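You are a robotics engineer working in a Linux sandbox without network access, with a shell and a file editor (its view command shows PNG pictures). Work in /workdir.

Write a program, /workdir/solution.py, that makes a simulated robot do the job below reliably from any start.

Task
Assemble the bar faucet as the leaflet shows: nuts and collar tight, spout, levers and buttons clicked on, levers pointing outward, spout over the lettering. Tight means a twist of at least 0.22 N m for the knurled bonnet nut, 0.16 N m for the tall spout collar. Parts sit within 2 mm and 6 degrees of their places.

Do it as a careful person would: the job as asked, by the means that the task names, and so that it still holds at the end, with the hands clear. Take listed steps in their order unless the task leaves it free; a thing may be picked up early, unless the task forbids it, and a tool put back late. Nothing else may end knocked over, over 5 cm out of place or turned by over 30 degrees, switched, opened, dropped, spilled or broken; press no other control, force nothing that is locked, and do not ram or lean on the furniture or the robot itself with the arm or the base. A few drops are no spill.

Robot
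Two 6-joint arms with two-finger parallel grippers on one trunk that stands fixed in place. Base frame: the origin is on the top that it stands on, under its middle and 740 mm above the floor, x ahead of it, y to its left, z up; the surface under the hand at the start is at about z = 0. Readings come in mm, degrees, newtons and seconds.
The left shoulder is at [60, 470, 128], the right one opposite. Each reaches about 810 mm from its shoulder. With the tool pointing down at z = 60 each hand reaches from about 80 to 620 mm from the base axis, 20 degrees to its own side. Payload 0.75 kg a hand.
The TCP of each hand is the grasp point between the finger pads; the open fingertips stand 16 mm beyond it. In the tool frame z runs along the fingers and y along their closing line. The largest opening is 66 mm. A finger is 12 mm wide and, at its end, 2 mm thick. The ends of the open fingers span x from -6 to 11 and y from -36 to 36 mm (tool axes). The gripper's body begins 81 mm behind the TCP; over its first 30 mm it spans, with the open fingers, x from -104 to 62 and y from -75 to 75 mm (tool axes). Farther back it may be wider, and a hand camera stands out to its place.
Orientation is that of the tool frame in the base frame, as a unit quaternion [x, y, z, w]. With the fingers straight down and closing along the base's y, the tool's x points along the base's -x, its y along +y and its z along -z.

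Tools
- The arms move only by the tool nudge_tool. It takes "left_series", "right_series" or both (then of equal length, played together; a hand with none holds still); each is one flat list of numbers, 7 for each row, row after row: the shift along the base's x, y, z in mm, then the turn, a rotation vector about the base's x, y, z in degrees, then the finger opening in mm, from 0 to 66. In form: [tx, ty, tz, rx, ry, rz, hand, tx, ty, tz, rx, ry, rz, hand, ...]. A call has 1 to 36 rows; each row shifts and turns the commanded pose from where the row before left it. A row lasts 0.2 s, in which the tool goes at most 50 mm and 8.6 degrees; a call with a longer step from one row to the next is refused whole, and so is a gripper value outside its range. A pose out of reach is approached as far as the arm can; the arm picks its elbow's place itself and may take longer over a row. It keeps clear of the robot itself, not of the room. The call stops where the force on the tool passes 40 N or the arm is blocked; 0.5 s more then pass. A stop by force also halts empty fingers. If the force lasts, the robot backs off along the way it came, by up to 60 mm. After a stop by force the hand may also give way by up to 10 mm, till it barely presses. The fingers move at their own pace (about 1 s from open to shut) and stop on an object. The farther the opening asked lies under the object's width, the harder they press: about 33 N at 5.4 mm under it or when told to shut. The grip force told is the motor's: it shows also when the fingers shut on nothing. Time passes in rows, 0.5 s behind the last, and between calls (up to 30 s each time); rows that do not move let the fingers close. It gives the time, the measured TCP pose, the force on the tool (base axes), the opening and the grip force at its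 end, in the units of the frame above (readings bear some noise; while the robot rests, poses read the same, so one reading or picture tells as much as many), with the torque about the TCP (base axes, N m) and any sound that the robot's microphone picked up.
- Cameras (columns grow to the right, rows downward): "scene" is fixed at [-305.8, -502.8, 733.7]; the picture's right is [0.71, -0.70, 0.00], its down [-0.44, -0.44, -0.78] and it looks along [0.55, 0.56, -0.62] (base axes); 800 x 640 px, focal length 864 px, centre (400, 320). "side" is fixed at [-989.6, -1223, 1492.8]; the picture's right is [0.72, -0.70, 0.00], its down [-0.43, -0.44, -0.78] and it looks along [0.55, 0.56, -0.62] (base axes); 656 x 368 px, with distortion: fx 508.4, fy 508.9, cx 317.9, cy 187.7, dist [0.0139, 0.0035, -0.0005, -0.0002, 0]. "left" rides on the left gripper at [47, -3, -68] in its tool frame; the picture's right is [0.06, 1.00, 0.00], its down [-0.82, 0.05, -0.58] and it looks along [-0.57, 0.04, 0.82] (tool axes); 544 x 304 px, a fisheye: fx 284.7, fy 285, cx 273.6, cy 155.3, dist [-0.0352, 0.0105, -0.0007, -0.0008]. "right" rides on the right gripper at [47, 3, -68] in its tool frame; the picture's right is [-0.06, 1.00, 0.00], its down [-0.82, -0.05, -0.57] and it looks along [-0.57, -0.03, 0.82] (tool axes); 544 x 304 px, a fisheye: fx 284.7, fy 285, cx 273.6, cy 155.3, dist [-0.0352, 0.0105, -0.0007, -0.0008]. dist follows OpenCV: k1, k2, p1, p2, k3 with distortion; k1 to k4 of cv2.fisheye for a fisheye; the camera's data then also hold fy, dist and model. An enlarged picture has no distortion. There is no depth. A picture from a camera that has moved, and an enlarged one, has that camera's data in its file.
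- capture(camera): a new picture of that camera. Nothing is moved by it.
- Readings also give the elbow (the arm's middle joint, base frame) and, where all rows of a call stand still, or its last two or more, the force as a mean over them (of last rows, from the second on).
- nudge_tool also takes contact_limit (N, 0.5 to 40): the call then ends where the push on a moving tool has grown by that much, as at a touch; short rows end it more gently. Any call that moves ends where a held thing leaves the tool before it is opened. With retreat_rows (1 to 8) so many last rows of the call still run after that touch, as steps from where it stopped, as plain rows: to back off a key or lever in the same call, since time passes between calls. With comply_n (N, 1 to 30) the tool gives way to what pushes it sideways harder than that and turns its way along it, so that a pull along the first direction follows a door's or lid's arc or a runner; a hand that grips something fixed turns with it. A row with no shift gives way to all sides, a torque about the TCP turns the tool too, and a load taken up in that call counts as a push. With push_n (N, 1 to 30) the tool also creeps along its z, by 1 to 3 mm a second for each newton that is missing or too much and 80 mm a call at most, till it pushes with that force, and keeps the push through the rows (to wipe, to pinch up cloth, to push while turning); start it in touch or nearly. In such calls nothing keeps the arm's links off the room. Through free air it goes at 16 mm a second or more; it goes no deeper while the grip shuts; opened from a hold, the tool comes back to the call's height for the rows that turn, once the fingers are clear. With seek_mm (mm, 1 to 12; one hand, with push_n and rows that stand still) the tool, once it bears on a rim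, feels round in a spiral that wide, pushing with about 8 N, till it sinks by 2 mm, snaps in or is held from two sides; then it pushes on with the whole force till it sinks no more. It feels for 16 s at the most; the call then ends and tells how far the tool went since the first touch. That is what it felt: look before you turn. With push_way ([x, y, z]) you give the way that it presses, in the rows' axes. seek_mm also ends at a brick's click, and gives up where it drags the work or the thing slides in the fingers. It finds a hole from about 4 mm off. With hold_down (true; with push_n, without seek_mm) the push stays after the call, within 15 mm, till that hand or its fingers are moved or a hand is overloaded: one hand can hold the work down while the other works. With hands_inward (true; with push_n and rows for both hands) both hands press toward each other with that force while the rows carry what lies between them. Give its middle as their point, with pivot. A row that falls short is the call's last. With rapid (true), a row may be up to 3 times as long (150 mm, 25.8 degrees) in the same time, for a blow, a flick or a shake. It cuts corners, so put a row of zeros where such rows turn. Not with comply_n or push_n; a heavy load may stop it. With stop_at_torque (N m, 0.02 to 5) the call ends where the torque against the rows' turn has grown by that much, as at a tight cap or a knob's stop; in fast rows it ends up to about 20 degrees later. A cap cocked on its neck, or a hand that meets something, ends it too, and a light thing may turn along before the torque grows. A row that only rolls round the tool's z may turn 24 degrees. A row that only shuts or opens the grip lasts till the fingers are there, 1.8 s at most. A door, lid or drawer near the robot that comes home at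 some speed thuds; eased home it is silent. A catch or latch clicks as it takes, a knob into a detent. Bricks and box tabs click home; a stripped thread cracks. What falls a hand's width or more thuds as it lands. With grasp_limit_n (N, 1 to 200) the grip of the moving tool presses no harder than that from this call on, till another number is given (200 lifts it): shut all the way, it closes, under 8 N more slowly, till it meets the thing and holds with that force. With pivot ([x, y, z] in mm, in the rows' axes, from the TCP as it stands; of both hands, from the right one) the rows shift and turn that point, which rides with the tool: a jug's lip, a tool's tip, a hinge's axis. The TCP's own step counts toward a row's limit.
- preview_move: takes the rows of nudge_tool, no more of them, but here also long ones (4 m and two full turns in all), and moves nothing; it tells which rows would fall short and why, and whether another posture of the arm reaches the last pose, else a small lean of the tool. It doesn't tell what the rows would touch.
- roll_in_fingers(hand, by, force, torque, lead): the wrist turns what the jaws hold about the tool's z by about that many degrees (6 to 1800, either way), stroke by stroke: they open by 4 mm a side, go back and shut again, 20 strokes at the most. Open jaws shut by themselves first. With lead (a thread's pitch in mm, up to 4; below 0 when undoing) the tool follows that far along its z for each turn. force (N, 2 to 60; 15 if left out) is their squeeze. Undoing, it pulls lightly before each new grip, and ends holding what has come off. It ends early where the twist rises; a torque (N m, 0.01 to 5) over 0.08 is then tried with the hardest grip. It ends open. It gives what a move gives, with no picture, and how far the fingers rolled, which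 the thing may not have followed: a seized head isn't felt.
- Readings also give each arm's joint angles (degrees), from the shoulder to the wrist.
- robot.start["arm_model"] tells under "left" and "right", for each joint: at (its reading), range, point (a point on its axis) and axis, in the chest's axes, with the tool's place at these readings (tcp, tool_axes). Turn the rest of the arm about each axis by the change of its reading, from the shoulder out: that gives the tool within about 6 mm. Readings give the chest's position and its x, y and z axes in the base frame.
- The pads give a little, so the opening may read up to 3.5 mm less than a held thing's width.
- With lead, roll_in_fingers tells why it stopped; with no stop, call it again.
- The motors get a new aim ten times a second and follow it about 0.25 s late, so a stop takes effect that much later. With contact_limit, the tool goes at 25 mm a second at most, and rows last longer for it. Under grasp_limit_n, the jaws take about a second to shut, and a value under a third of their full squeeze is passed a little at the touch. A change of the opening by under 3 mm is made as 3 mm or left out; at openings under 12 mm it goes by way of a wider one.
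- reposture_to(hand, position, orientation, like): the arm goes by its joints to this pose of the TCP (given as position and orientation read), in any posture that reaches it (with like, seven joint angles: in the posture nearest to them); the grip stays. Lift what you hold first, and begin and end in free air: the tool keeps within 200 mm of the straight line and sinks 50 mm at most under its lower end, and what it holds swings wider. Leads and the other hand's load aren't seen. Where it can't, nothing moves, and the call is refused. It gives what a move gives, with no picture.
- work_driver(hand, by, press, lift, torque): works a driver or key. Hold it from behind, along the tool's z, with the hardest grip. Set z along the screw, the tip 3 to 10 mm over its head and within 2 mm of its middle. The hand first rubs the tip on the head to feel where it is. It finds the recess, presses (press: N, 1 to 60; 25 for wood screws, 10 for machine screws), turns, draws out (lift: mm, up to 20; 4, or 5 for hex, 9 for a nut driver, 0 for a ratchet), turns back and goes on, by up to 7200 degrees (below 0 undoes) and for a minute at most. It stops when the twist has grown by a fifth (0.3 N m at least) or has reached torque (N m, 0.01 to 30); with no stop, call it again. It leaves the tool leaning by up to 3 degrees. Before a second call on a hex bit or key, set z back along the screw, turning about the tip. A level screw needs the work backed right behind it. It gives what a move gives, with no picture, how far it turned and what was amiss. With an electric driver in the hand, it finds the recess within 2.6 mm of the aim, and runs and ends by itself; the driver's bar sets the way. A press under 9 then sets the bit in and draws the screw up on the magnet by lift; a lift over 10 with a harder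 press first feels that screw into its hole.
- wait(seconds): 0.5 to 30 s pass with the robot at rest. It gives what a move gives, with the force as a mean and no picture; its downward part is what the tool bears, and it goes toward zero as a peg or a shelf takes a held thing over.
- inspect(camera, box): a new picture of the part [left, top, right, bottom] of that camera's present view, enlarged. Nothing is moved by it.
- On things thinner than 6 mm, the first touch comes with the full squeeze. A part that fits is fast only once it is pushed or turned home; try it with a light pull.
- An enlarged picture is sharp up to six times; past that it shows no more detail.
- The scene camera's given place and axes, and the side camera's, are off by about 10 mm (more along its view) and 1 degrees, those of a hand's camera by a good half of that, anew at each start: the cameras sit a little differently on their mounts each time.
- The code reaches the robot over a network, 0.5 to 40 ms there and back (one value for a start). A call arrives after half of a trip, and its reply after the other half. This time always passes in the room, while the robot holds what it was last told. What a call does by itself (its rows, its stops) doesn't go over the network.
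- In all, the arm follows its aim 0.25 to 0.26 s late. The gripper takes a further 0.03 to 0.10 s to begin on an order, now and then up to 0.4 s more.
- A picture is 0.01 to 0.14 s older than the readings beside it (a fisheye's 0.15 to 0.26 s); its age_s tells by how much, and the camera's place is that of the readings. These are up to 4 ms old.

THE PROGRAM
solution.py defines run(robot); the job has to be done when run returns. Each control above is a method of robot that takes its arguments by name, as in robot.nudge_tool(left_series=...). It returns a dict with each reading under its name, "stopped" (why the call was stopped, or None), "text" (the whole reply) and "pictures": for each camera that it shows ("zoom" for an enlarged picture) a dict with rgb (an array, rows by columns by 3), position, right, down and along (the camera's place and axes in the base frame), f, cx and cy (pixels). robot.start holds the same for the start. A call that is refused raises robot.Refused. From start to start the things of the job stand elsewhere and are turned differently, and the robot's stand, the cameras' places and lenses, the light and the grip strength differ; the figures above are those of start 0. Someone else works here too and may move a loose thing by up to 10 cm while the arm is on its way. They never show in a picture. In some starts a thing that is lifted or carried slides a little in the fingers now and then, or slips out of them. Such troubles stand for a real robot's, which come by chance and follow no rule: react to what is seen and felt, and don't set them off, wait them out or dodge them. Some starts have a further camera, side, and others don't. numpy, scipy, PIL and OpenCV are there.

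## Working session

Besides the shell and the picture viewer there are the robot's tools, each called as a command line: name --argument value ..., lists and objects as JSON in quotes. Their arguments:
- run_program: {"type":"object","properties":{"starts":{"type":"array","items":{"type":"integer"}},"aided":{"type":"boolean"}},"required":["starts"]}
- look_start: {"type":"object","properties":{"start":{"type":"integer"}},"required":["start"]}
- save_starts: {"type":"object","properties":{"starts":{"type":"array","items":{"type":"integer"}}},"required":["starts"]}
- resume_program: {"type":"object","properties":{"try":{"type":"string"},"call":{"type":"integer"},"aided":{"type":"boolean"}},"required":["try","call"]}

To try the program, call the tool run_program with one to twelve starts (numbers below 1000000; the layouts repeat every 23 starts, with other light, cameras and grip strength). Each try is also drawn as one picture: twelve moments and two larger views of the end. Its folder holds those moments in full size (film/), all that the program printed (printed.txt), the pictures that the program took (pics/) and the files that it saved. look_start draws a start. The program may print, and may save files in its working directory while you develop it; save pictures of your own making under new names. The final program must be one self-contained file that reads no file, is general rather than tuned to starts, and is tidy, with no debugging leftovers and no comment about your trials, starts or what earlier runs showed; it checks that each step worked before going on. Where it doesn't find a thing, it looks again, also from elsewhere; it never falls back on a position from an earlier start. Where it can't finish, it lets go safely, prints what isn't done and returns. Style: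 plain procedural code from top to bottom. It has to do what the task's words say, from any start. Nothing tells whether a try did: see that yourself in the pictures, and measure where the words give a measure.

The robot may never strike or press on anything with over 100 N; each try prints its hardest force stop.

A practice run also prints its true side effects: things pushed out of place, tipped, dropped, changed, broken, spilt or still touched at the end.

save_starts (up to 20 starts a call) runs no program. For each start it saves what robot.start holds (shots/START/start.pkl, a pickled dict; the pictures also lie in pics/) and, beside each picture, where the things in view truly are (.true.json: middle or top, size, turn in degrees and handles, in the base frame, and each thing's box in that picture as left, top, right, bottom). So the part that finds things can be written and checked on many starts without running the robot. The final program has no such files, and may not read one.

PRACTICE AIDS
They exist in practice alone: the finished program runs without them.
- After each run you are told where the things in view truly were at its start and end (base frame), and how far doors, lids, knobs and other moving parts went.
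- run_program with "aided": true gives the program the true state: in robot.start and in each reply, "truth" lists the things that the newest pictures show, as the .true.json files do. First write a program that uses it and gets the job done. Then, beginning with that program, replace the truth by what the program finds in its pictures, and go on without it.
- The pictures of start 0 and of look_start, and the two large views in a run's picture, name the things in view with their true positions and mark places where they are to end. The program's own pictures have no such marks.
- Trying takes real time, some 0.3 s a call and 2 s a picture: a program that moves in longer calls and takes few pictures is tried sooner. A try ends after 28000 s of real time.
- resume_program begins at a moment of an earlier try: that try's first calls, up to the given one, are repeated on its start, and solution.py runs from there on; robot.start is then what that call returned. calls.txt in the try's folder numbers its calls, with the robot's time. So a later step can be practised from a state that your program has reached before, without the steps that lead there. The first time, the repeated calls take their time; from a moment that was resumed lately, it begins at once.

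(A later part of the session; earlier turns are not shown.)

```bash
cd /workdir; cat src/40*.py src/45*.py src/50*.py src/60*.py
```

```text
# ---------------------------------------------------------------- the faucet's parts

PORT_SPACING = 50.8
PORT_TOP = 72.0
BLOCK_TOP = -36.2
BLOCK_HALF = np.array([60.2, 110.5])
LETTERING = -43.15


def block_edges():
    """The tap body's block and lettering; origin on top of the middle port, x away from the lettering, y toward HOT."""
    x, z, (depth, length) = LETTERING, BLOCK_TOP, BLOCK_HALF
    edges = [line((side * depth, -105, z - 1.6), (side * depth, 105, z - 1.6), 24) for side in (-1, 1)]
    edges += [line((-55, side * length, z - 1.6), (55, side * length, z - 1.6), 14) for side in (-1, 1)]
    edges += [line((x - 7, y, z), (x + (7 if y > 50 else 4), y, z), 4) for y in (73.1, 70.0, 63.2, 60.1, 35.8, 32.6)]
    edges += [line((x - 4, y, z), (x + 4, y, z), 4) for y in (-53.7, -56.5, -65.7, -68.5)]
    edges += [line((x + 7.6, 28.3, z), (x + 7.6, 40.3, z), 4), line((x - 6.8, -55, z), (x - 6.8, -63, z), 4)]
    edges += [ring(7.9, z, 49.6, 16, x, y_radius=7.8), ring(5.4, z, 49.6, 12, x, y_radius=4.6),
              ring(7.0, z, -44.75, 16, x, y_radius=6.9), ring(4.7, z, -44.75, 12, x, y_radius=4.0),
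              ring(7.0, z, -30.5, 10, x, (-10, 190), 6.9)]
    return edges


def port_model():
    rims = [ring(radius, z, count=20) for radius, z in ((9.45, -1.55), (10.5, 0), (12.6, 0), (13.55, -1.55))]
    return make_model(rims, [post(13.55, BLOCK_TOP, -1.3)])


def joined(models):
    return make_model([model.edges for model in models], [solid for model in models for solid in model.rods])


BARE_BODY = joined([make_model(block_edges())] + [placed(port_model(), pose((0, y * PORT_SPACING, 0))) for y in (-1, 0, 1)])


def turned_model(rings, posts, rods=()):
    """A round part about z, from its rings (radius, z) and its solid lengths (radius, low, high)."""
    return make_model([ring(radius, z, count=int(12 + 1.3 * radius)) for radius, z in rings],
                      [post(*length) for length in posts] + list(rods))


def cover_model():
    edges = [ring(14.1, 8, y * PORT_SPACING) for y in (-1, 0, 1)]
    for radius, z in ((25, 8), (25, -8)):
        edges += [ring(radius, z, 55 * side, 20, arc=(0, 180 * side)) for side in (-1, 1)]
        edges += [line((radius * side, -55, z), (radius * side, 55, z), 24) for side in (-1, 1)]
    return make_model(edges, [post(24.5, -8, 7.9, y, False) for y in np.linspace(-55, 55, 12)])


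def spout_model():
    """Origin on the stem's axis under the flange; the outlet lies toward -x."""
    arch = [(42.5 * (np.cos(angle) - 1), 0, 87.5 + 42.5 * np.sin(angle)) for angle in np.linspace(0, np.pi, 11)]
    tube = [(0, 0, 5), *arch, (-85, 0, 80)]
    return make_model([ring(10.8, 0), ring(10.8, 2.1), ring(7.5, 4.8), ring(8.7, 80.7, x=-85), ring(8.7, 66.7, x=-85)],
                      [rod(start, end, 6.8) for start, end in zip(tube, tube[1:])]
                      + [rod((-85, 0, 66.7), (-85, 0, 80.7), 8.7), post(10.8, 0, 2.1), post(7.5, -44, 0)])


MODELS = {
    "cover": cover_model(),
    "seal": turned_model([(3, 5.3), (8.05, 5.3), (9, 4.3), (9, -4.3)], [(9, -4.3, 4.3), (8, 4, 5.3, 0, False)]),
    "cartridge": turned_model([(2.8, 23), (4, 21.3), (6, 5.5), (6, -7), (12.5, -7), (12.5, -9), (9, -22)],
                              [(4, 7, 21.3), (6, -7, 5.5), (12.5, -9, -7), (9, -22, -9)]),
    "nut": turned_model([(7, 16), (16.95, 16), (17.6, 3.5), (17.5, -15.5)], [(17.5, -15.5, 3.5), (17, 3.5, 16, 0, False)]),
    "collar": turned_model([(8.5, 22), (14.7, 22), (17.4, 19.1), (17.4, -1), (17.4, -4.2), (17.3, -22), (15.1, -22)],
                           [(17.4, -22, 19.1), (14.7, 19, 22, 0, False)]),
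    "lever": turned_model([(8.1, 12.8), (9.25, 14), (13.5, 14), (14, 3), (14, -13.5)], [(14, -13.5, 13.3)],
                          [rod((13, 0, -4), (30, 0, -1.2), 4.7), rod((30, 0, -1.2), (62.4, 0, 7), 4.4)]),
    "button": turned_model([(8, 4.7), (8, -4.7)], [(8, -4.7, 4.7)]),
    "spout": spout_model(),
}

SKINS = {name: surface(model, pose()) for name, model in MODELS.items()}
ANY_WAY = range(0, 360, 15)


def kind(half, width, hold, reach, slant, **particulars):
    """How a part is found and handled.

    half: half its height; width and hold: its width and the height where it is pinched; reach: how far it reaches out from
    its middle; slant: the most that the fingers may slant against its axis while it is mounted. yaws, pitches and shifts
    span its grips. rests and leans are the angles at which it may lie, anchors its striking spots, and paint the points
    that show one of its tints.
    """
    usual = dict(squeeze=200, yaws=ANY_WAY, pitches=(0, 15, -15, 30, -30, 45, -45), shifts=(0,), pinch=np.array([3.3, 0, 12]),
                 middle=(0, 0, 0), rests=(0, 90, 180), leans=(12, 25), anchors=[(0, 0, 0)], tints=(), paint=ring(5, 0)[:, :3])
    return Record(half=half, width=width, hold=hold, reach=reach, slant=slant, **{**usual, **particulars})


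KINDS = {
    "cover": kind(8, 50, -1, 80, 30, yaws=(90, 270), pitches=(0, 15, -15, 25, -25), shifts=(0, 25, -25), rests=(0,), leans=(),
                  anchors=[(0, 0, 8), (0, 28, 8), (0, 56, 8)]),
    "seal": kind(5.25, 18, 2.5, 10, 15, squeeze=12, rests=(0, 90), leans=(20, 38, 55), tints=("black",)),
    "cartridge": kind(23, 12, -0.5, 24, 30, rests=(0, 75, 105), tints=("brass",), paint=line((0, 0, 0), (0, 0, 20), 20)[:, :3]),
    "nut": kind(16, 35, 2, 22, 30, paint=ring(5, 16)[:, :3]),
    "collar": kind(22, 35, 10, 26, 45, pitches=(0, 35, -35, 45, -45, 55, -55), rests=(90, 0, 180)),
    "lever": kind(14, 28, 0, 42, 15, yaws=(-40, -20, 0, 20, 40, 140, 160, 180, 200, 220), middle=(22, 0, 0), rests=(0, 90, 180, 270),
                  leans=(20,), tints=("red", "blue"), paint=ring(4, 9)[:, :3]),
    "button": kind(5.5, 16, 3.5, 10, 15, squeeze=20, rests=(0, 90), leans=(20, 38, 55), tints=("red", "blue")),
    "spout": kind(44, 14, 18, 80, 60, yaws=(45, 60, 75, 90, 105, 255, 270, 285, 300, 315), pitches=(48, 54), middle=(-42, 0, 65)),
}


def middle_of(part):
    return apply(part.pose, KINDS[part.kind].middle)


def make_spot(kind_name, port, entry, release, height, colour=None, yaws=ANY_WAY):
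    """A place on the tap body, with the part's height over the ports where it starts to go on, is let go, and ends."""
    return Record(kind=kind_name, y=port * PORT_SPACING, entry=entry, release=release, height=height, colour=colour, yaws=yaws,
                  name=f"the {colour + ' ' if colour else ''}{kind_name} at the {('middle', 'hot', 'cold')[port]} port",
                  seat=None, on=False, fast=kind_name in ("cover", "seal", "cartridge"), done=False, turned=0, snaps=0)


def leaflet_steps():
    sides = ((1, "red"), (-1, "blue"))
    return ([make_spot("cover", 0, 8, -28, -28, yaws=(0, 180))]
            + [make_spot("seal", port, 5.25, 1.5, -21) for port in (1, 0, -1)]
            + [make_spot("cartridge", port, 23, 8, 8) for port, _ in sides]
            + [make_spot("nut", port, 47, 2.5, -2) for port, _ in sides]
            + [make_spot("collar", 0, 22, 8.9, 4.4)]
            + [make_spot("lever", port, 45, 30.5, 29, colour, (90 * port,)) for port, colour in sides]
            + [make_spot("button", port, 48.5, 45.5, 44, colour) for port, colour in sides]
            + [make_spot("spout", 0, 70.4, 28, 27.4, yaws=(0,))])

# ---------------------------------------------------------------- calibrating each arm on its fingers and on the tap body

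SIGHT = np.array([-0.33, 0.0, 0.94])
# Six joint offsets, the twist of the camera's mount, and the body's x, y and yaw.
CALIBRATION_DOUBT = np.r_[np.radians([0.6, 0.8, 0.8, 2.5, 2.5, 2.5]), 6, 6, 6, np.radians([0.7] * 3), 40, 40, 0.3]
# Yaw, lean and distance of the pictures taken for it.
CALIBRATION_VIEWS = [(0, 0, 250), (40, 0, 180), (85, 0, 200), (60, 20, 360), (20, 25, 180), (-30, 10, 240), (-80, 0, 190),
                     (-20, 0, 150)]


def tool_rotation(arm, place, yaw, lean=0.0):
    """Fingers down, turned by the yaw and pointing away from the arm's base by the lean."""
    outward = unit((place - arm.pivots[0]) * [1, 1, 0])
    return turn(np.cross(outward, UP) * lean * DEGREE) @ about("z", yaw) @ DOWN


def vantage(arm, place, distance, yaw, lean=0.0):
    """A tool pose from which the camera sees the place clear of the fingers, or None."""
    for more in range(0, 50, 5):
        rotation = tool_rotation(arm, place, yaw, lean + more)
        goal = pose(place - rotation @ (arm.mount[:3, 3] + distance * SIGHT), rotation)
        if joints_for(arm, goal) is not None:
            return goal
    return None


def body_at(x, y, yaw):
    return pose((x, y, PORT_TOP), turn(UP * yaw))


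def finger_model(width):
    edges = []
    for side in (-1, 1):
        corners = np.array([[15.3, 16.9, -19.8], [8.6, 1.1, 14.7], [8.6, -0.1, 14.7], [-1.6, -0.1, 14.7], [-14.4, 3.5, -19.8]])
        corners = (corners + [0, width / 2, 0]) * [1, side, 1]
        edges += [line(corners[0], corners[1], 16), line(corners[2], corners[3], 10), line(corners[3], corners[4], 16)]
    return make_model(edges)


def calibration_gap(arm, state, sighting):
    """The twist from where a picture shows the fingers or the body to where the calibration has them."""
    tool = forward(arm, sighting.joints + state[:6])[0]
    seen = tool @ twisted(arm.given_mount, state[6:12]) @ sighting.relative
    return twist_between(seen, tool if sighting.fingers else body_at(*state[12:]))


def calibration_slopes(arm, state, sighting):
    gap = calibration_gap(arm, state, sighting)
    steps = CALIBRATION_DOUBT * 1e-3
    return gap, np.transpose([calibration_gap(arm, state + step, sighting) - gap for step in np.diag(steps)]) / steps


def adjust(arm, calibration):
    """Fit the arm's offsets, the camera's mount and the body's place to all sightings so far."""
    state = calibration.state
    for _ in range(3):
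        information = np.diag(CALIBRATION_DOUBT ** -2.0)
        pull = -information @ np.r_[state[:12], np.zeros(3)]
        for sighting in calibration.sightings:
            gap, slopes = calibration_slopes(arm, state, sighting)
            sighting.misfit = gap @ sighting.weight @ gap
            weight = sighting.weight / (1 + sighting.misfit / 20 * (sighting.passes > 1))
            information += slopes.T @ weight @ slopes
            pull -= slopes.T @ weight @ gap
            sighting.passes += 1
        state = state + np.linalg.solve(information, pull)
    calibration.state, calibration.doubt = state, np.linalg.inv(information)
    calibration.body = body_at(*state[12:])
    arm.offsets, arm.mount = state[:6].copy(), twisted(arm.given_mount, state[6:12])


def add_sighting(arm, calibration, view, model, guess, fingers=False):
    """Fit a model where the calibration expects it and, if it is there, learn from it."""
    sighting = Record(joints=view.joints, relative=inverse(view.pose) @ guess, fingers=fingers, passes=0)
    slopes = calibration_slopes(arm, calibration.state, sighting)[1]
    floor = spread(0.25, 0.25, 0.08, 0.08)
    found = fit([view], model, guess, 1.5 * slopes @ calibration.doubt @ slopes.T + 9 * floor, *((30, 0.8) if fingers else (5, 0.6)))
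    if found is None or found.score < 0.4 or found.count < 60:
        return False
    sighting.relative = inverse(view.pose) @ found.pose
    sighting.weight = np.linalg.inv(np.linalg.inv(found.information + 1e-6 * np.eye(6)) + floor)
    calibration.sightings.append(sighting)
    adjust(arm, calibration)
    return True


def sight_fingers(arm, calibration):
    view = look(arm, tool_pose(arm)[:3, 3], 60)
    view.mask[:] = 0
    return add_sighting(arm, calibration, view, finger_model(arm.width), view.tool, fingers=True)


def spot_body(view):
    """The x, y and yaw at which a picture shows a row of three brass ports."""
    image, seen = top_view(view, PORT_TOP - 12)
    seen &= np.linalg.norm(CELLS - view.pose[:2, 3], axis=2) < 1.2 * view.pose[2, 3]
    warmth = (image[..., 0] + image[..., 1]) / 2 - image[..., 2]
    frame = best_rectangle(np.clip(warmth - np.median(warmth[seen]), 0, 0.7) * seen, (14, 64), 14, range(-45, 46, 3))
    return (*frame[:2, 3], np.arctan2(frame[1, 0], frame[0, 0]))


def calibrate(arm):
    """Find the arm's joint offsets and its camera's mount from pictures; gives the tap body's x, y and yaw."""
    for first_yaw in (0, 30, -30, 60):
        arm.offsets, arm.mount = np.zeros(6), arm.given_mount
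        calibration = Record(state=np.zeros(15), doubt=np.diag(CALIBRATION_DOUBT ** 2), sightings=[])
        move(arm, vantage(arm, np.array([290.0, 0, 50]), 290, -arm.outward * first_yaw))
        spot = sight_fingers(arm, calibration) and spot_body(look(arm))
        if not spot:
            continue
        calibration.state[12:] = spot
        calibration.doubt[12:, 12:] = np.diag([5, 5, 3 * DEGREE]) ** 2
        body = body_at(*spot)
        if not add_sighting(arm, calibration, look(arm, apply(body, (0, 0, -20)), 140), BARE_BODY, body):
            continue
        for index, (yaw, lean, distance) in enumerate(CALIBRATION_VIEWS):
            body = calibration.body
            move(arm, vantage(arm, apply(body, (-15, 25 * arm.outward, -20)), distance, -arm.outward * yaw, lean))
            add_sighting(arm, calibration, look(arm, apply(body, (-10, 0, -20)), 110), BARE_BODY, body)
            if index % 3 == 0:
                sight_fingers(arm, calibration)
        good = [sighting.fingers for sighting in calibration.sightings if sighting.misfit < 25]
        if good.count(True) >= 2 and good.count(False) >= 6:
            return calibration.state[12:]
    need(False, "the tap body was not found")


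def rebase(arm, seen, agreed):
    """Turn and shift the arm's model so that it has the tap body where both arms agree it is."""
    arm.offsets[0] += (agreed[2] - seen[2]) * arm.axes[0, 2]
    base = arm.pivots[0]
    arm.shift = body_at(*agreed)[:3, 3] - base - turn(UP * (agreed[2] - seen[2])) @ (body_at(*seen)[:3, 3] - base)
    arm.pivots, arm.home = arm.pivots + arm.shift, pose(arm.shift) @ arm.home

# ---------------------------------------------------------------- keeping clear of things

SIDE_LIMIT = 585.0
# Balls that hold the gripper's body and the wrist, in tool axes: x, y, z, radius.
HAND_BALLS = np.array([(-10, y, -92, 26) for y in np.linspace(-56, 56, 7)]
                      + [(51, 0, -76, 18), (30, 0, -95, 20), (-50, 0, -110, 26), (-78, 0, -112, 28), (-100, 0, -116, 28),
                         (0, 0, -130, 40), (0, 0, -165, 40), (0, 0, -200, 42)])


def hand_balls(opening, held=None):
    """Balls that hold the fingers, the hand and its load, in tool axes."""
    sections = np.vstack([np.linspace(first, second, count, endpoint=False)
                          for first, second, count in zip(FINGER, FINGER[1:], (7, 2, 3))])
    fingers = [(x, side * (opening / 2 + y), z, 0) for z, low, high, inner, outer in sections
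               for x in np.linspace(low, high, 3) for y in (inner, outer) for side in (-1, 1)]
    load = surface(MODELS[held.kind], held.in_hand)[::4] if held else np.zeros((0, 3))
    return np.vstack([fingers, HAND_BALLS, np.c_[load, np.zeros(len(load))]])


def arm_balls(arm, joints, hand):
    """The hand's balls and those of the arm's links, in the base frame."""
    tool, jacobian, pivots = forward(arm, joints)
    upper = pivots[ELBOW] - pivots[SHOULDER]
    corner = pivots[SHOULDER] + 0.98 * turn(jacobian[3:, SHOULDER] * -11.3 * DEGREE) @ upper
    links = np.vstack([np.linspace(pivots[ELBOW], pivots[4], 8), np.linspace(corner, corner - upper / 2, 4)])
    return np.vstack([np.c_[apply(tool, hand[:, :3]), hand[:, 3]], np.c_[links, np.full(len(links), 30)]])


def floor_at(job, points, body=True):
    """Height of the table, or of the board or block on it, under each point."""
    height = np.zeros(len(points))
    for slab in job.slabs + [Record(pose=raised(job.body, BLOCK_TOP), half=BLOCK_HALF)] * body:
        inside = (abs(apply(inverse(slab.pose), points)[:, :2]) < slab.half).all(1)
        height = np.maximum(height, inside * slab.pose[2, 3])
    return height


def obstacles(job, but=None, port=None):
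    """Points on everything but one part, or but the stack on the port at this y."""
    points = job.fixtures + [apply(job.body, np.vstack(block_edges())[:, :3])]
    points += [surface(MODELS[part.kind], part.pose) for part in job.loose if part is not but]
    if port is None:
        points.append(surface(BARE_BODY, job.body))
    points += [surface(MODELS[spot.kind], job.body @ spot.seat) for spot in job.steps
               if spot.on and (port is None or spot.y != port and spot.kind != "cover")]
    return cKDTree(np.vstack(points))


def clearance(job, tree, balls):
    """The least room between the balls and the things, and their least height over the floor."""
    room = tree.query(balls[:, :3], distance_upper_bound=100)[0] - balls[:, 3]
    room = np.minimum(room, SIDE_LIMIT - abs(balls[:, 1]) - balls[:, 3])
    return min(room.min(), 50), (balls[:, 2] - balls[:, 3] - floor_at(job, balls[:, :3])).min()


def room_at(arm, tree, goal, hand):
    """The clearance of the arm at a tool pose; negative where it cannot go."""
    joints = joints_for(arm, goal)
    return (-100, -100) if joints is None else clearance(arm.job, tree, arm_balls(arm, joints, hand))


def lifted(arm, joints, height):
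    """Joint angles that hold the tool at this height over where it is, leaning outward if need be."""
    tool = forward(arm, joints)[0]
    outward = unit((tool[:3, 3] - arm.pivots[0]) * [1, 1, 0])
    for lean in range(0, 60, 6):
        rotation = turn(np.cross(outward, UP) * lean * DEGREE) @ tool[:3, :3]
        result = joints_for(arm, pose((*tool[:2, 3], max(height, tool[2, 3])), rotation))
        if result is not None:
            return result
    return joints


def rise(arm, height):
    start = arm.joints + arm.offsets
    return follow(arm, straight_path(arm, start, lifted(arm, start, tool_pose(arm)[2, 3] + height), 15))


def travel(arm, goal):
    """Go to a tool pose, rising over whatever is in the way."""
    start, end = arm.joints + arm.offsets, joints_for(arm, goal)
    need(end is not None, f"the {arm.side} arm cannot reach there")
    tree, hand = obstacles(arm.job), hand_balls(max(arm.width, arm.opening), arm.held)

    def room(joints):
        return min(clearance(arm.job, tree, arm_balls(arm, joints, hand)))

    enough, choices = min(25, room(start) - 2, room(end) - 2), []
    for height in (0, 130, 170, 210, 250, 290):
        stops = [start, lifted(arm, start, height), lifted(arm, end, height), end]
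        legs = [straight_path(arm, first, second) if abs(first - second).max() > 0.01 else []
                for first, second in zip(stops, stops[1:])]
        spare = min([room(joints) - enough for joints in legs[0] + legs[2]] + [room(joints) - 22 for joints in legs[1]] + [0])
        choices.append((spare, -height, sum(legs, []) or [end]))
        if spare >= 0:
            break
    follow(arm, max(choices, key=lambda choice: choice[:2])[2])
    need(np.linalg.norm(miss(arm, goal, np.zeros(3))) < 22, f"the {arm.side} arm was held up on its way")


def viewpoint(arm, place, distance, yaw=None):
    """A vantage with room around it, as near as can be to the given yaw or else to the hand's present one."""
    tree, hand = obstacles(arm.job), hand_balls(max(arm.width, arm.opening), arm.held)
    yaw, choices = heading(arm) if yaw is None else yaw, []
    for farther, lean in ((0, 0), (0, -20), (40, 0), (40, -20), (90, 0), (150, 0)):
        for change in sorted(range(-180, 180, 30), key=abs):
            goal = vantage(arm, place, distance + farther, yaw + change, lean)
            room = -100 if goal is None else min(room_at(arm, tree, goal, hand))
            if room > 22:
                return goal
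            choices.append((room, len(choices), goal))
    need(max(choices)[0] > 8, f"the {arm.side} arm has no room to look there")
    return max(choices)[2]


def park(arm):
    if np.linalg.norm(tool_pose(arm)[:3, 3] - parking(arm)[:3, 3]) > 40:
        travel(arm, parking(arm))


def parking(arm):
    return pose((260, 260 * arm.outward, 260), DOWN)


def make_way_for(arm):
    park(next(other for other in arm.job.arms if other is not arm))
```

```bash
cd /workdir; cat src/65*.py
```

```text
# ---------------------------------------------------------------- surveying the table

BOARD_TOP = 10.0
BOARD_HALF = np.array([125.0, 110.0])
LEAFLET_HALF = np.array([20.0, 210.0])
LEAFLET_LEAN = 0.47
# The block that holds the spout: its place on the board, its half width and its top.
HOLDER = np.array([85.0, 70.0])
HOLDER_HALF = np.array([22.0, 22.0])
HOLDER_TOP = 54.0
BASE_PLATE_HALF = np.array([111.0, 46.0])
# Radius, first and last bearing of a sweep, and the hand's yaw against the bearing.
SWEEPS = [(360, 10, -80, -90), (400, -2, -90, 90), (320, 4, -86, -60)]
POST = make_model([ring(55, 60)], [post(55, 0, 120)])
ARM_BASE = make_model([ring(75, 90)], [post(75, 20, 90)])


def sweep_poses(arm, variant):
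    """Tool poses along an arc around the arm's base from which its camera sees all that the arm can reach."""
    radius, first, last, yaw = SWEEPS[variant % len(SWEEPS)]
    return [pose((*(arm.pivots[0] + radius * about("z", bearing)[:, 0])[:2], 255), about("z", bearing + yaw * arm.outward) @ DOWN)
            for bearing in np.linspace(first, last, 8) * arm.outward]


def mosaic(views, height):
    """The pictures laid out on one level plane, as colours relative to the table's."""
    total, weights = 0, 1e-3
    for view in views:
        image, seen = top_view(view, height)
        weight = (seen * np.exp(-((CELLS - view.pose[:2, 3]) ** 2).sum(2) / 170 ** 2))[..., None]
        total, weights = total + weight * (image - view.arm.table), weights + weight
    return total / weights


def rectangle(half, step=6.0):
    corners = np.c_[half * [[1, 1], [-1, 1], [-1, -1], [1, -1], [1, 1]], np.zeros(5)]
    return np.vstack([line(first, second, int(np.linalg.norm(second - first) / step)) for first, second in zip(corners, corners[1:])])


def table_colour(views):
    colours = []
    for view in views:
        image, seen = top_view(view, 0)
        colours.append(image[seen & (np.linalg.norm(CELLS - view.pose[:2, 3], axis=2) < 220)])
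    colours = np.vstack(colours)
    return np.median(colours[colours[:, 1] < np.percentile(colours[:, 1], 60)], 0)


def map_furnishings(job, views):
    """Find the leaflet and the two boards; gives the boards."""
    image = mosaic(views, 0)
    foot = best_rectangle(np.clip(image[..., 2] - image[..., 0], 0, 0.3) * (image[..., 2] > 0.2), LEAFLET_HALF, 14, range(-30, 31))
    job.leaflet = foot @ pose((-LEAFLET_HALF[0], 0, 0))
    lightness = np.clip(mosaic(views, BOARD_TOP)[..., 1], 0, 0.35) * on_open_table(job, np.insert(CELLS, 2, 0, 2))
    boards = []
    for side in (1, -1):
        guess = best_rectangle(lightness * (side * (CELLS[..., 1] - job.body[1, 3]) > 100), BOARD_HALF, 12, range(-90, 90, 2))
        guess = raised(guess, BOARD_TOP)
        found = refine(views, make_model([rectangle(BOARD_HALF)]), guess, guess, spread(2, 0.01, 0.01, 1))
        if found and found.score > 0.25:
            boards.append(Record(pose=found.pose, half=BOARD_HALF))
    face = [(LEAFLET_LEAN * z, y, z) for y in range(-214, 215, 8) for z in range(0, 275, 8)]
    feet = [pose(arm.pivots[0] * [1, 1, 0]) for arm in job.arms]
    job.fixtures = [apply(job.leaflet, face), surface(POST, pose())] + [surface(ARM_BASE, frame) for frame in feet]
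    job.slabs = boards + [Record(pose=raised(frame, 20) @ pose(rotation=about("z", yaw)), half=BASE_PLATE_HALF)
                          for frame in feet for yaw in range(0, 180, 45)]
    return boards


def on_open_table(job, places):
    """Which places are clear of the leaflet, the post and the arms' bases."""
    depth, side = np.moveaxis(apply(inverse(job.leaflet), places)[..., :2], -1, 0)
    result = ((depth < -3) | (abs(side) > 215)) & (np.hypot(places[..., 0], places[..., 1]) > 65)
    for arm in job.arms:
        result &= np.linalg.norm(places[..., :2] - arm.pivots[0][:2], axis=-1) > 100
    return result


def find_spout(job, views, boards):
    """Look for the spout in its holder, which stands near a corner of one of the boards."""
    for yaw in (0, 40, -40, 80, -80, 120, -120, 180):
        fits = []
        for board, corner in product(boards, product((1, -1), repeat=2)):
            holder = board.pose @ pose((*HOLDER * corner, HOLDER_TOP - BOARD_TOP))
            guess = pose(holder[:3, 3], about("z", yaw))
            near = sorted(views, key=lambda view: len(edges_in_picture(view, MODELS["spout"], guess)[0]))[-3:]
            found = fit(near, MODELS["spout"], guess, spread(2.5, 1, 3, 12))
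            if found and found.count > 100:
                fits.append((found.score, found.pose, holder))
        score, frame, holder = max(fits, key=lambda found: found[0], default=(0, None, None))
        if score > 0.25:
            job.slabs.append(Record(pose=holder, half=HOLDER_HALF))
            job.loose.append(Record(kind="spout", colour=None, pose=frame, merit=np.inf, home=frame))
            return


def busy_places(job, view):
    """Places where a picture shows edges in all directions that nothing known accounts for, busiest first."""
    known = apply(inverse(view.pose), obstacles(job).data)
    known = known[known[:, 2] > 30]
    mask = cv2.dilate(view.mask, np.ones((5, 5)))
    for pixel, distance in zip(to_pixels(view, known), np.linalg.norm(known, axis=1)):
        cv2.circle(mask, (int(pixel[0]), int(pixel[1])), int(5 * view.focal[0] / distance), 255, -1)
    image, seen = top_view(Record(**{**vars(view), "mask": mask}), 18)
    seen = cv2.erode(np.uint8(seen & (np.linalg.norm(CELLS - view.pose[:2, 3], axis=2) < 0.8 * view.pose[2, 3])), np.ones((3, 3)))
    across, down = (cv2.Sobel(image, -1, order, 1 - order) * seen[..., None] for order in (1, 0))
    strength = np.sqrt((across ** 2 + down ** 2).sum(2))
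    weight = np.clip(strength - 0.35, 0, 0.8) / (strength ** 2 + 1e-6)
    first, second, mixed = (cv2.GaussianBlur((one * other).sum(2) * weight, (0, 0), 4)
                            for one, other in ((across, across), (down, down), (across, down)))
    busy = (first + second) / 2 - np.hypot((first - second) / 2, mixed)
    peaks = (busy == cv2.dilate(busy, np.ones((15, 15)))) & (busy > 0.1)
    places = np.insert(CELLS[peaks][np.argsort(-busy[peaks])], 2, 18, 1)
    return places[on_open_table(job, places)]


def tint_shares(view, points):
    """The shares of some points that a picture shows as black, brass, red and blue."""
    red, green, blue = (sample(view.image, project(view, points)) - view.arm.table).T
    redder, bluer = red - green, blue - green
    return {"black": np.mean((green < -0.3) & (bluer - redder > 0.2)), "brass": np.mean(bluer < -0.3),
            "red": np.mean((redder > 0) & (redder + bluer > 0.2)), "blue": np.mean(bluer - redder > 0.85)}


def downhill(job, place, reach):
    """The way in which the floor steps down around a place; zero where it is level."""
    ways = ring(1, 0, count=24)[:, :3]
    heights = floor_at(job, place + ways * reach)
    return unit((heights.mean() - heights) @ ways)


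def settled(job, kind_name, frame, eye):
    """The pose, moved along the line of sight until the part rests on the floor."""
    for _ in range(2):
        points = apply(frame, SKINS[kind_name])
        sight = frame[:3, 3] - eye
        frame = pose(sight / sight[2] * (floor_at(job, points) - points[:, 2]).max()) @ frame
    return frame


def resting_ways(job, kind_name, place):
    """The rotations in which a part may have come to rest: on one of its faces, or leaning on a step."""
    spec = KINDS[kind_name]
    slope = np.cross(UP, downhill(job, place, spec.reach + 6))
    leans = [(0, roll) for roll in spec.rests] + [(lean, spec.rests[0]) for lean in spec.leans if slope.any()]
    return [turn(slope * lean * DEGREE) @ about("z", yaw) @ about("x", roll) for lean, roll in leans
            for yaw in (range(0, 360, 15) if roll % 180 or spec.yaws is not ANY_WAY else [0])]


def slide_into_place(view, kind_name, frame, reach):
    """Slide a part's outline over the picture; gives how well it matches at best, and the pose for that."""
    points, pixels, normals, slopes = edges_in_picture(view, MODELS[kind_name], frame)
    if len(points) < 25:
        return -np.inf, frame
    some = np.linspace(0, len(points) - 1, 50).astype(int)
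    scale = project(view, frame[:3, 3] + np.eye(3)[:2]) - project(view, frame[:3, 3])
    shifts = np.mgrid[-reach:reach:1.3, -reach:reach:1.3].reshape(2, -1).T
    nearness = closeness(view, np.float32(pixels[some]) + np.float32(shifts @ scale)[:, None], normals[some], abs(scale).max())
    return (nearness.max() - 0.3) * len(points) ** 0.5, pose((*shifts[nearness.argmax()], 0)) @ frame


def on_level_ground(job, part):
    return not downhill(job, middle_of(part), KINDS[part.kind].reach + 4).any()


def reading(view, kind_name, guess, covariance):
    """The part of this kind that a picture shows near a guess, if its edges and its colour bear that out."""
    spec, found = KINDS[kind_name], fit([view], MODELS[kind_name], guess, covariance)
    if found is None:
        return None
    shares = tint_shares(view, apply(found.pose, spec.paint))
    tint = max(spec.tints or ("brass", "red", "blue"), key=shares.get)
    if (shares[tint] > 0.4) != bool(spec.tints):
        return None
    return Record(kind=kind_name, colour=tint if len(spec.tints) > 1 else None, pose=found.pose, score=found.score,
                  merit=(found.merit / 100 - 0.2) * found.count ** 0.5)


def readings_as(job, view, place, kind_name):
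    """The likeliest ways in which a picture shows a part of one kind at a place."""
    spec, eye = KINDS[kind_name], view.pose[:3, 3]
    around = tint_shares(view, place + np.insert(np.mgrid[-24:25:2, -24:25:2].reshape(2, -1).T, 2, 0, 1))
    if spec.tints and max(around[tint] for tint in spec.tints) < 0.012:
        return []
    guesses = [slide_into_place(view, kind_name, settled(job, kind_name, pose(place, rotation) @ pose(-np.array(anchor)), eye), 17)
               for rotation in resting_ways(job, kind_name, place) for anchor in spec.anchors]
    readings = []
    for merit, guess in sorted(guesses, key=lambda guess: -guess[0])[:3]:
        part = Record(kind=kind_name, pose=settled(job, kind_name, guess, eye))
        if merit > 0.5:
            doubt = spread(1.5, 1, 1 if abs(guess[2, 2]) > 0.99 else 3, 5) if on_level_ground(job, part) else spread(2, 4, 7, 5)
            readings.append(reading(view, kind_name, part.pose, doubt))
    return readings


def identify(job, view, place, readings=()):
    """The part that a picture shows at a place, or None."""
    readings = [*readings, *(found for name in KINDS if name != "spout" for found in readings_as(job, view, place, name))]
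    best = max(filter(None, readings), key=lambda found: found.merit, default=None)
    return best if best and best.merit > 2.3 else None


def forget(job, part):
    job.loose = [other for other in job.loose if other is not part]


def note(job, part):
    """Add a part to the loose ones, unless a surer reading already fills its place."""
    skin = cKDTree(apply(part.pose, SKINS[part.kind]))
    rivals = [other for other in job.loose if np.percentile(skin.query(apply(other.pose, SKINS[other.kind]))[0], 25) < 4]
    if all(other.merit < part.merit for other in rivals):
        for other in rivals:
            forget(job, other)
        job.loose.append(part)


def scan(arm):
    """Look more closely at whatever in the camera's view is not yet known, and note the parts among it."""
    job, view, tried = arm.job, look(arm), []
    for _ in range(12):
        places = [place for place in busy_places(job, view) if all(np.linalg.norm(place - other) > 16 for other in tried)]
        if not places:
            break
        tried.append(places[0])
        part = identify(job, look(arm, places[0], 60), places[0])
        if part:
            note(job, part)


def survey(job):
    """Go over the whole table twice: for the boards, the leaflet and the spout, and then for the other parts."""
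    views = []
    for arm in job.arms:
        make_way_for(arm)
        arm.opening = WIDE_OPEN
        for goal in sweep_poses(arm, job.surveys):
            travel(arm, goal)
            views.append(look(arm))
        arm.table = table_colour([view for view in views if view.arm is arm])
    job.loose = []
    find_spout(job, views, map_furnishings(job, views))
    for arm in job.arms[::-1]:
        make_way_for(arm)
        for goal in sweep_poses(arm, job.surveys)[::-1]:
            travel(arm, goal)
            scan(arm)
    job.surveys += 1


def candidates(job, spot):
    """The loose parts that would do for a spot, the surest and nearest first."""
    side = apply(job.body, (0, 4 * spot.y, 0))
    return sorted((part for part in job.loose if (part.kind, part.colour) == (spot.kind, spot.colour)),
                  key=lambda part: (part.merit < 3, np.linalg.norm(middle_of(part) - side)))


def all_found(job, spot):
    return len(candidates(job, spot)) >= sum((other.kind, other.colour) == (spot.kind, spot.colour) and not other.on for other in job.steps)


def find(job, spot):
    """The parts for a spot; a missing one is looked for around where it was last seen, then all over the table."""
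    arm = nearest_arm(job, job.last_seen)
    for yaw in (0, 120, -120, 60, -60):
        if not all_found(job, spot):
            make_way_for(arm)
            arm.opening = WIDE_OPEN
            travel(arm, viewpoint(arm, job.last_seen * [1, 1, 0], 290, yaw))
            scan(arm)
    if not all_found(job, spot):
        survey(job)
    need(candidates(job, spot), f"no {spot.kind} is to be seen")
    return candidates(job, spot)
```

```bash
cd /workdir; cat src/70*.py
```

```text
# ---------------------------------------------------------------- picking up and setting down

STEEPEST = 58


def in_axes(rotation, covariance):
    both = np.kron(np.eye(2), rotation)
    return both @ covariance @ both.T


def sight_part(arm, part, covariance, earlier=()):
    """Look at a loose part and correct its pose; gives the picture."""
    view = look(arm, middle_of(part), KINDS[part.kind].reach + 22)
    found = fit([view], MODELS[part.kind], part.pose, covariance, 5, 0.45)
    if found is None or found.score < 0.3:
        forget(arm.job, part)
        need(False, f"the {part.kind} is no longer there")
    part.pose = refine([*earlier, view], MODELS[part.kind], found.pose, part.pose, covariance).pose
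    return view


def examine(arm, part):
    """Look at a loose part from close by, from two sides where it may be leaning, and at what lies around it."""
    job, reach = arm.job, KINDS[part.kind].reach
    make_way_for(arm)
    arm.opening, job.last_seen = WIDE_OPEN, middle_of(part)
    travel(arm, viewpoint(arm, middle_of(part), 145 + reach))
    if part.kind == "spout":
        view = sight_part(arm, part, spread(5, 2, 3, 5))
    else:
        view = look(arm, middle_of(part), reach + 32)
        found = identify(job, view, part.pose[:3, 3], [reading(view, part.kind, part.pose, spread(3, 1.5, 2, 4))])
        forget(job, part)
        if found:
            note(job, found)
        need(found and (found.kind, found.colour) == (part.kind, part.colour), f"the {part.kind} is no longer there")
        part = found
    scan(arm)
    if not on_level_ground(job, part):
        travel(arm, viewpoint(arm, middle_of(part), 145 + reach, heading(arm) + 120))
        sight, doubt = unit(part.pose[:3, 3] - view.pose[:3, 3]), spread(0.7, 0.7, 6, 5)
        doubt[:3, :3] += 7 ** 2 * np.outer(sight, sight)
        sight_part(arm, part, doubt, [view])
    return part


def sight_held(arm):
    """Look how the part lies between the fingers."""
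    part, tool = arm.held, tool_pose(arm)
    view = look(arm, apply(tool, part.in_hand[:3, 3]), KINDS[part.kind].reach + 22)
    doubt = in_axes(tool[:3, :3], np.diag(np.r_[2.5, 0.5, 2.5, np.radians([1, 6, 2])] ** 2))
    found = fit([view], MODELS[part.kind], view.tool @ part.in_hand, doubt, 6)
    need(found and found.score > 0.25, f"the {part.kind} is not seen between the fingers")
    part.in_hand = inverse(view.tool) @ found.pose


def ease(arm, tree, goal, hand, offset):
    """The cost of going to a tool pose from some way off; infinite where there is no room."""
    room, height = room_at(arm, tree, goal, hand)
    if room > 2 and height > 1.5:
        room = min(room, room_at(arm, tree, pose(offset) @ goal, hand)[0], 22)
        if room > 2:
            joints = joints_for(arm, pose(offset) @ goal) / DEGREE
            return 150 / room + 0.04 * abs(joints[5]) + 0.05 * abs(joints[3]) + 0.2 * max(50 - joints[ELBOW], 0)
    return np.inf


def opening_for(part):
    return min(KINDS[part.kind].width + 20, WIDE_OPEN)


def way_in(part, goal):
    """From where the hand comes to grip a part: from above, but to the spout from under its arch."""
    return -60 * goal[:3, 2] if part.kind == "spout" else 38 * UP


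def grips(arm, part, frame):
    """The grips that the arm has room for on a part that lies so, best first: tool poses in the part's axes."""
    spec, up = KINDS[part.kind], frame[2, :3]
    tree, hand = obstacles(arm.job, but=part), hand_balls(opening_for(part))
    yaws, pitches, choices, own = spec.yaws, spec.pitches, [], cKDTree(surface(MODELS[part.kind], pose()))
    if up[2] < np.cos(10 * DEGREE) and yaws is ANY_WAY:
        yaws = np.degrees(np.arctan2(up[1], up[0])) + np.array([0, 180])
        pitches = sorted({*pitches, *range(-180, 180, 15)})
    for yaw, pitch, shift in product(yaws, pitches, spec.shifts):
        hold = spec.hold * np.clip(2 * np.cos(pitch * DEGREE), -1, 1)
        grip = pose((0, shift, hold), about("z", yaw) @ about("y", pitch) @ DOWN) @ pose(-spec.pinch)
        steepness = angle_between(-grip[:3, 2], up)
        if steepness < STEEPEST and (own.query(apply(grip, HAND_BALLS[:, :3]))[0] > HAND_BALLS[:, 3] + 8).all():
            cost = ease(arm, tree, frame @ grip, hand, way_in(part, frame @ grip)) + 0.5 * abs(pitch) + 0.3 * abs(shift) + 0.2 * steepness
            choices.append(Record(cost=cost + 40 * (abs(pitch) > STEEPEST), pose=grip, slant=abs(pitch)))
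    return sorted((choice for choice in choices if choice.cost < np.inf), key=lambda choice: choice.cost)


def ways_down(arm, tree, frame, yaws, part, in_hand, over):
    """The costs and yaws at which a part, held so, can be brought down to the frame, best first."""
    hand = hand_balls(KINDS[part.kind].width + 12)
    return sorted((ease(arm, tree, twisted(frame, np.eye(6)[5] * yaw * DEGREE) @ inverse(in_hand), hand, UP * over), yaw) for yaw in yaws)


def take_hold(arm, part, grip):
    spec, offset = KINDS[part.kind], way_in(part, part.pose @ grip)
    arm.opening = opening_for(part)
    travel(arm, pose(offset) @ part.pose @ grip)
    first = sight_part(arm, part, spread(3, 1.5, 1.5, 3))
    lower(arm, pose(unit(offset) * (min(spec.half - spec.hold, 8) + 8)) @ part.pose @ grip, spec.pinch, 2.5, unit(offset))
    sight_part(arm, part, spread(1.5, 1.2, 1.5, 2), [first])
    lower(arm, part.pose @ grip, spec.pinch, 1.3, unit(offset))
    need(np.linalg.norm(miss(arm, part.pose @ grip, spec.pinch)) < 5, f"the fingers cannot get at the {part.kind}")
    set_fingers(arm, 0, grasp_limit_n=spec.squeeze)
    part.in_hand = inverse(tool_pose(arm)) @ part.pose
    part.in_hand[1, 3] -= apply(part.in_hand, apply(grip, spec.pinch))[1]
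    need(abs(arm.width - spec.width + 1) < 4, f"the fingers missed the {part.kind}")
    forget(arm.job, part)
    arm.held = part


def pick(arm, part, grip):
    take_hold(arm, part, grip)
    if part.kind == "spout":
        move(arm, pose(part.pose[:3, 2] * 60) @ tool_pose(arm), 8)
    else:
        rise(arm, 35)
    sight_held(arm)


def draw_back(arm, distance):
    """Draw the empty hand back along its fingers."""
    goal = tool_pose(arm) @ pose((0, 0, -distance))
    if joints_for(arm, goal) is None:
        rise(arm, distance)
    else:
        move(arm, goal, 15)


def let_go(arm):
    part, arm.held = arm.held, None
    set_fingers(arm, arm.width + 13)
    if part.kind == "spout":
        draw_back(arm, 60)
    else:
        rise(arm, 60)


def free_place(arm, part, in_hand, reachers):
    """A pose on the bare table, within the reach of these arms, where a part held so can be stood upright
    or else be laid ready for that; or None."""
    job, spec, rest = arm.job, KINDS[part.kind], np.eye(3)
    stands = angle_between(in_hand[:3, 2], -UP) < STEEPEST
    if not stands:
        rest = DOWN @ in_hand[:3, :3]
        lean = np.degrees(np.arctan2(rest[0, 2], rest[2, 2]))
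        rest = about("y", np.copysign(90, lean) - lean) @ rest
    tree, height = obstacles(job, but=part), -surface(MODELS[part.kind], pose(rotation=rest))[:, 2].min()
    places = np.array([(x, y, height) for x in range(110, 460, 15) for y in range(-300, 301, 15)], float)
    room = tree.query(places)[0] - spec.reach
    for step in ring(spec.reach + 15, 0, count=8)[:, :3]:
        room -= 100 * (floor_at(job, places + step) > 0)
    span = np.max([np.hypot(*(places - other.pivots[0])[:, :2].T) for other in reachers], 0)
    merit = np.minimum(room, 55) - 0.5 * np.maximum(span - 500, 0) - 0.03 * np.linalg.norm(places - job.body[:3, 3], axis=1)
    for index in np.argsort(-merit)[:60:4]:
        for cost, yaw in ways_down(arm, tree, pose(places[index], rest), ANY_WAY[::2], part, in_hand, 30)[:8]:
            place = pose(places[index], about("z", yaw) @ rest)
            if cost < 30 and room[index] > 15 and (stands or any(
                    then.slant < STEEPEST and then.cost < 55 for then in grips(arm, part, place))):
                return place
    return None


def set_down(arm, place):
    part, over = arm.held, 65 if arm.held.kind == "spout" else 28
    travel(arm, raised(place @ inverse(part.in_hand), over))
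    sight_held(arm)
    lower(arm, raised(place @ inverse(part.in_hand), over - 18), part.in_hand[:3, 3], 1.5)
    lower(arm, raised(place @ inverse(part.in_hand), -0.5), part.in_hand[:3, 3], 4)
    part.pose = pose((*apply(tool_pose(arm), part.in_hand[:3, 3])[:2], place[2, 3]), place[:3, :3])
    let_go(arm)
    arm.job.loose.append(part)


def mounting_way(arm, spot, part, in_hand):
    """The cost and the yaw of mounting a part that is held so."""
    tree, frame = obstacles(arm.job, but=part, port=spot.y), arm.job.body @ pose((0, spot.y, spot.release))
    return ways_down(arm, tree, frame, spot.yaws, part, in_hand, spot.entry - spot.release + 22)[0]


def plan_for(job, part, spot, arms):
    """An arm and a grip with which the part can be mounted, or else also a place to stand it for a better grip; or None."""
    options = sorted(((grip, arm) for arm in arms for grip in grips(arm, part, part.pose)), key=lambda option: option[0].cost)
    direct = [Record(cost=grip.cost + mounting_way(arm, spot, part, inverse(grip.pose))[0], arm=arm, grip=grip.pose, place=None)
              for grip, arm in [option for option in options if option[0].slant <= KINDS[part.kind].slant][:14]]
    direct = min((plan for plan in direct if plan.cost < np.inf), key=lambda plan: plan.cost, default=None)
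    if part.kind == "spout" or direct and direct.cost < 90:
        return direct
    for grip, arm in options[:6]:
        place = free_place(arm, part, inverse(grip.pose), [arm, nearest_arm(job, apply(job.body, (0, spot.y, 0)))])
        if place is not None:
            return Record(arm=arm, grip=grip.pose, place=place)
    return direct


def fetch(job, spot):
    """Get the part for a spot into a hand that can mount it."""
    for _ in range(4):
        parts = find(job, spot)
        for part in parts:
            plan = plan_for(job, part, spot, job.arms)
            if plan:
                break
        arm = plan.arm if plan else nearest_arm(job, middle_of(part))
        part = examine(arm, part)
        plan = plan_for(job, part, spot, [arm])
        need(plan, f"there is no room to grip the {part.kind}")
        pick(arm, part, plan.grip)
        if plan.place is None:
            return arm
        set_down(arm, plan.place)
    need(False, f"the {spot.kind} could not be brought into reach")
```

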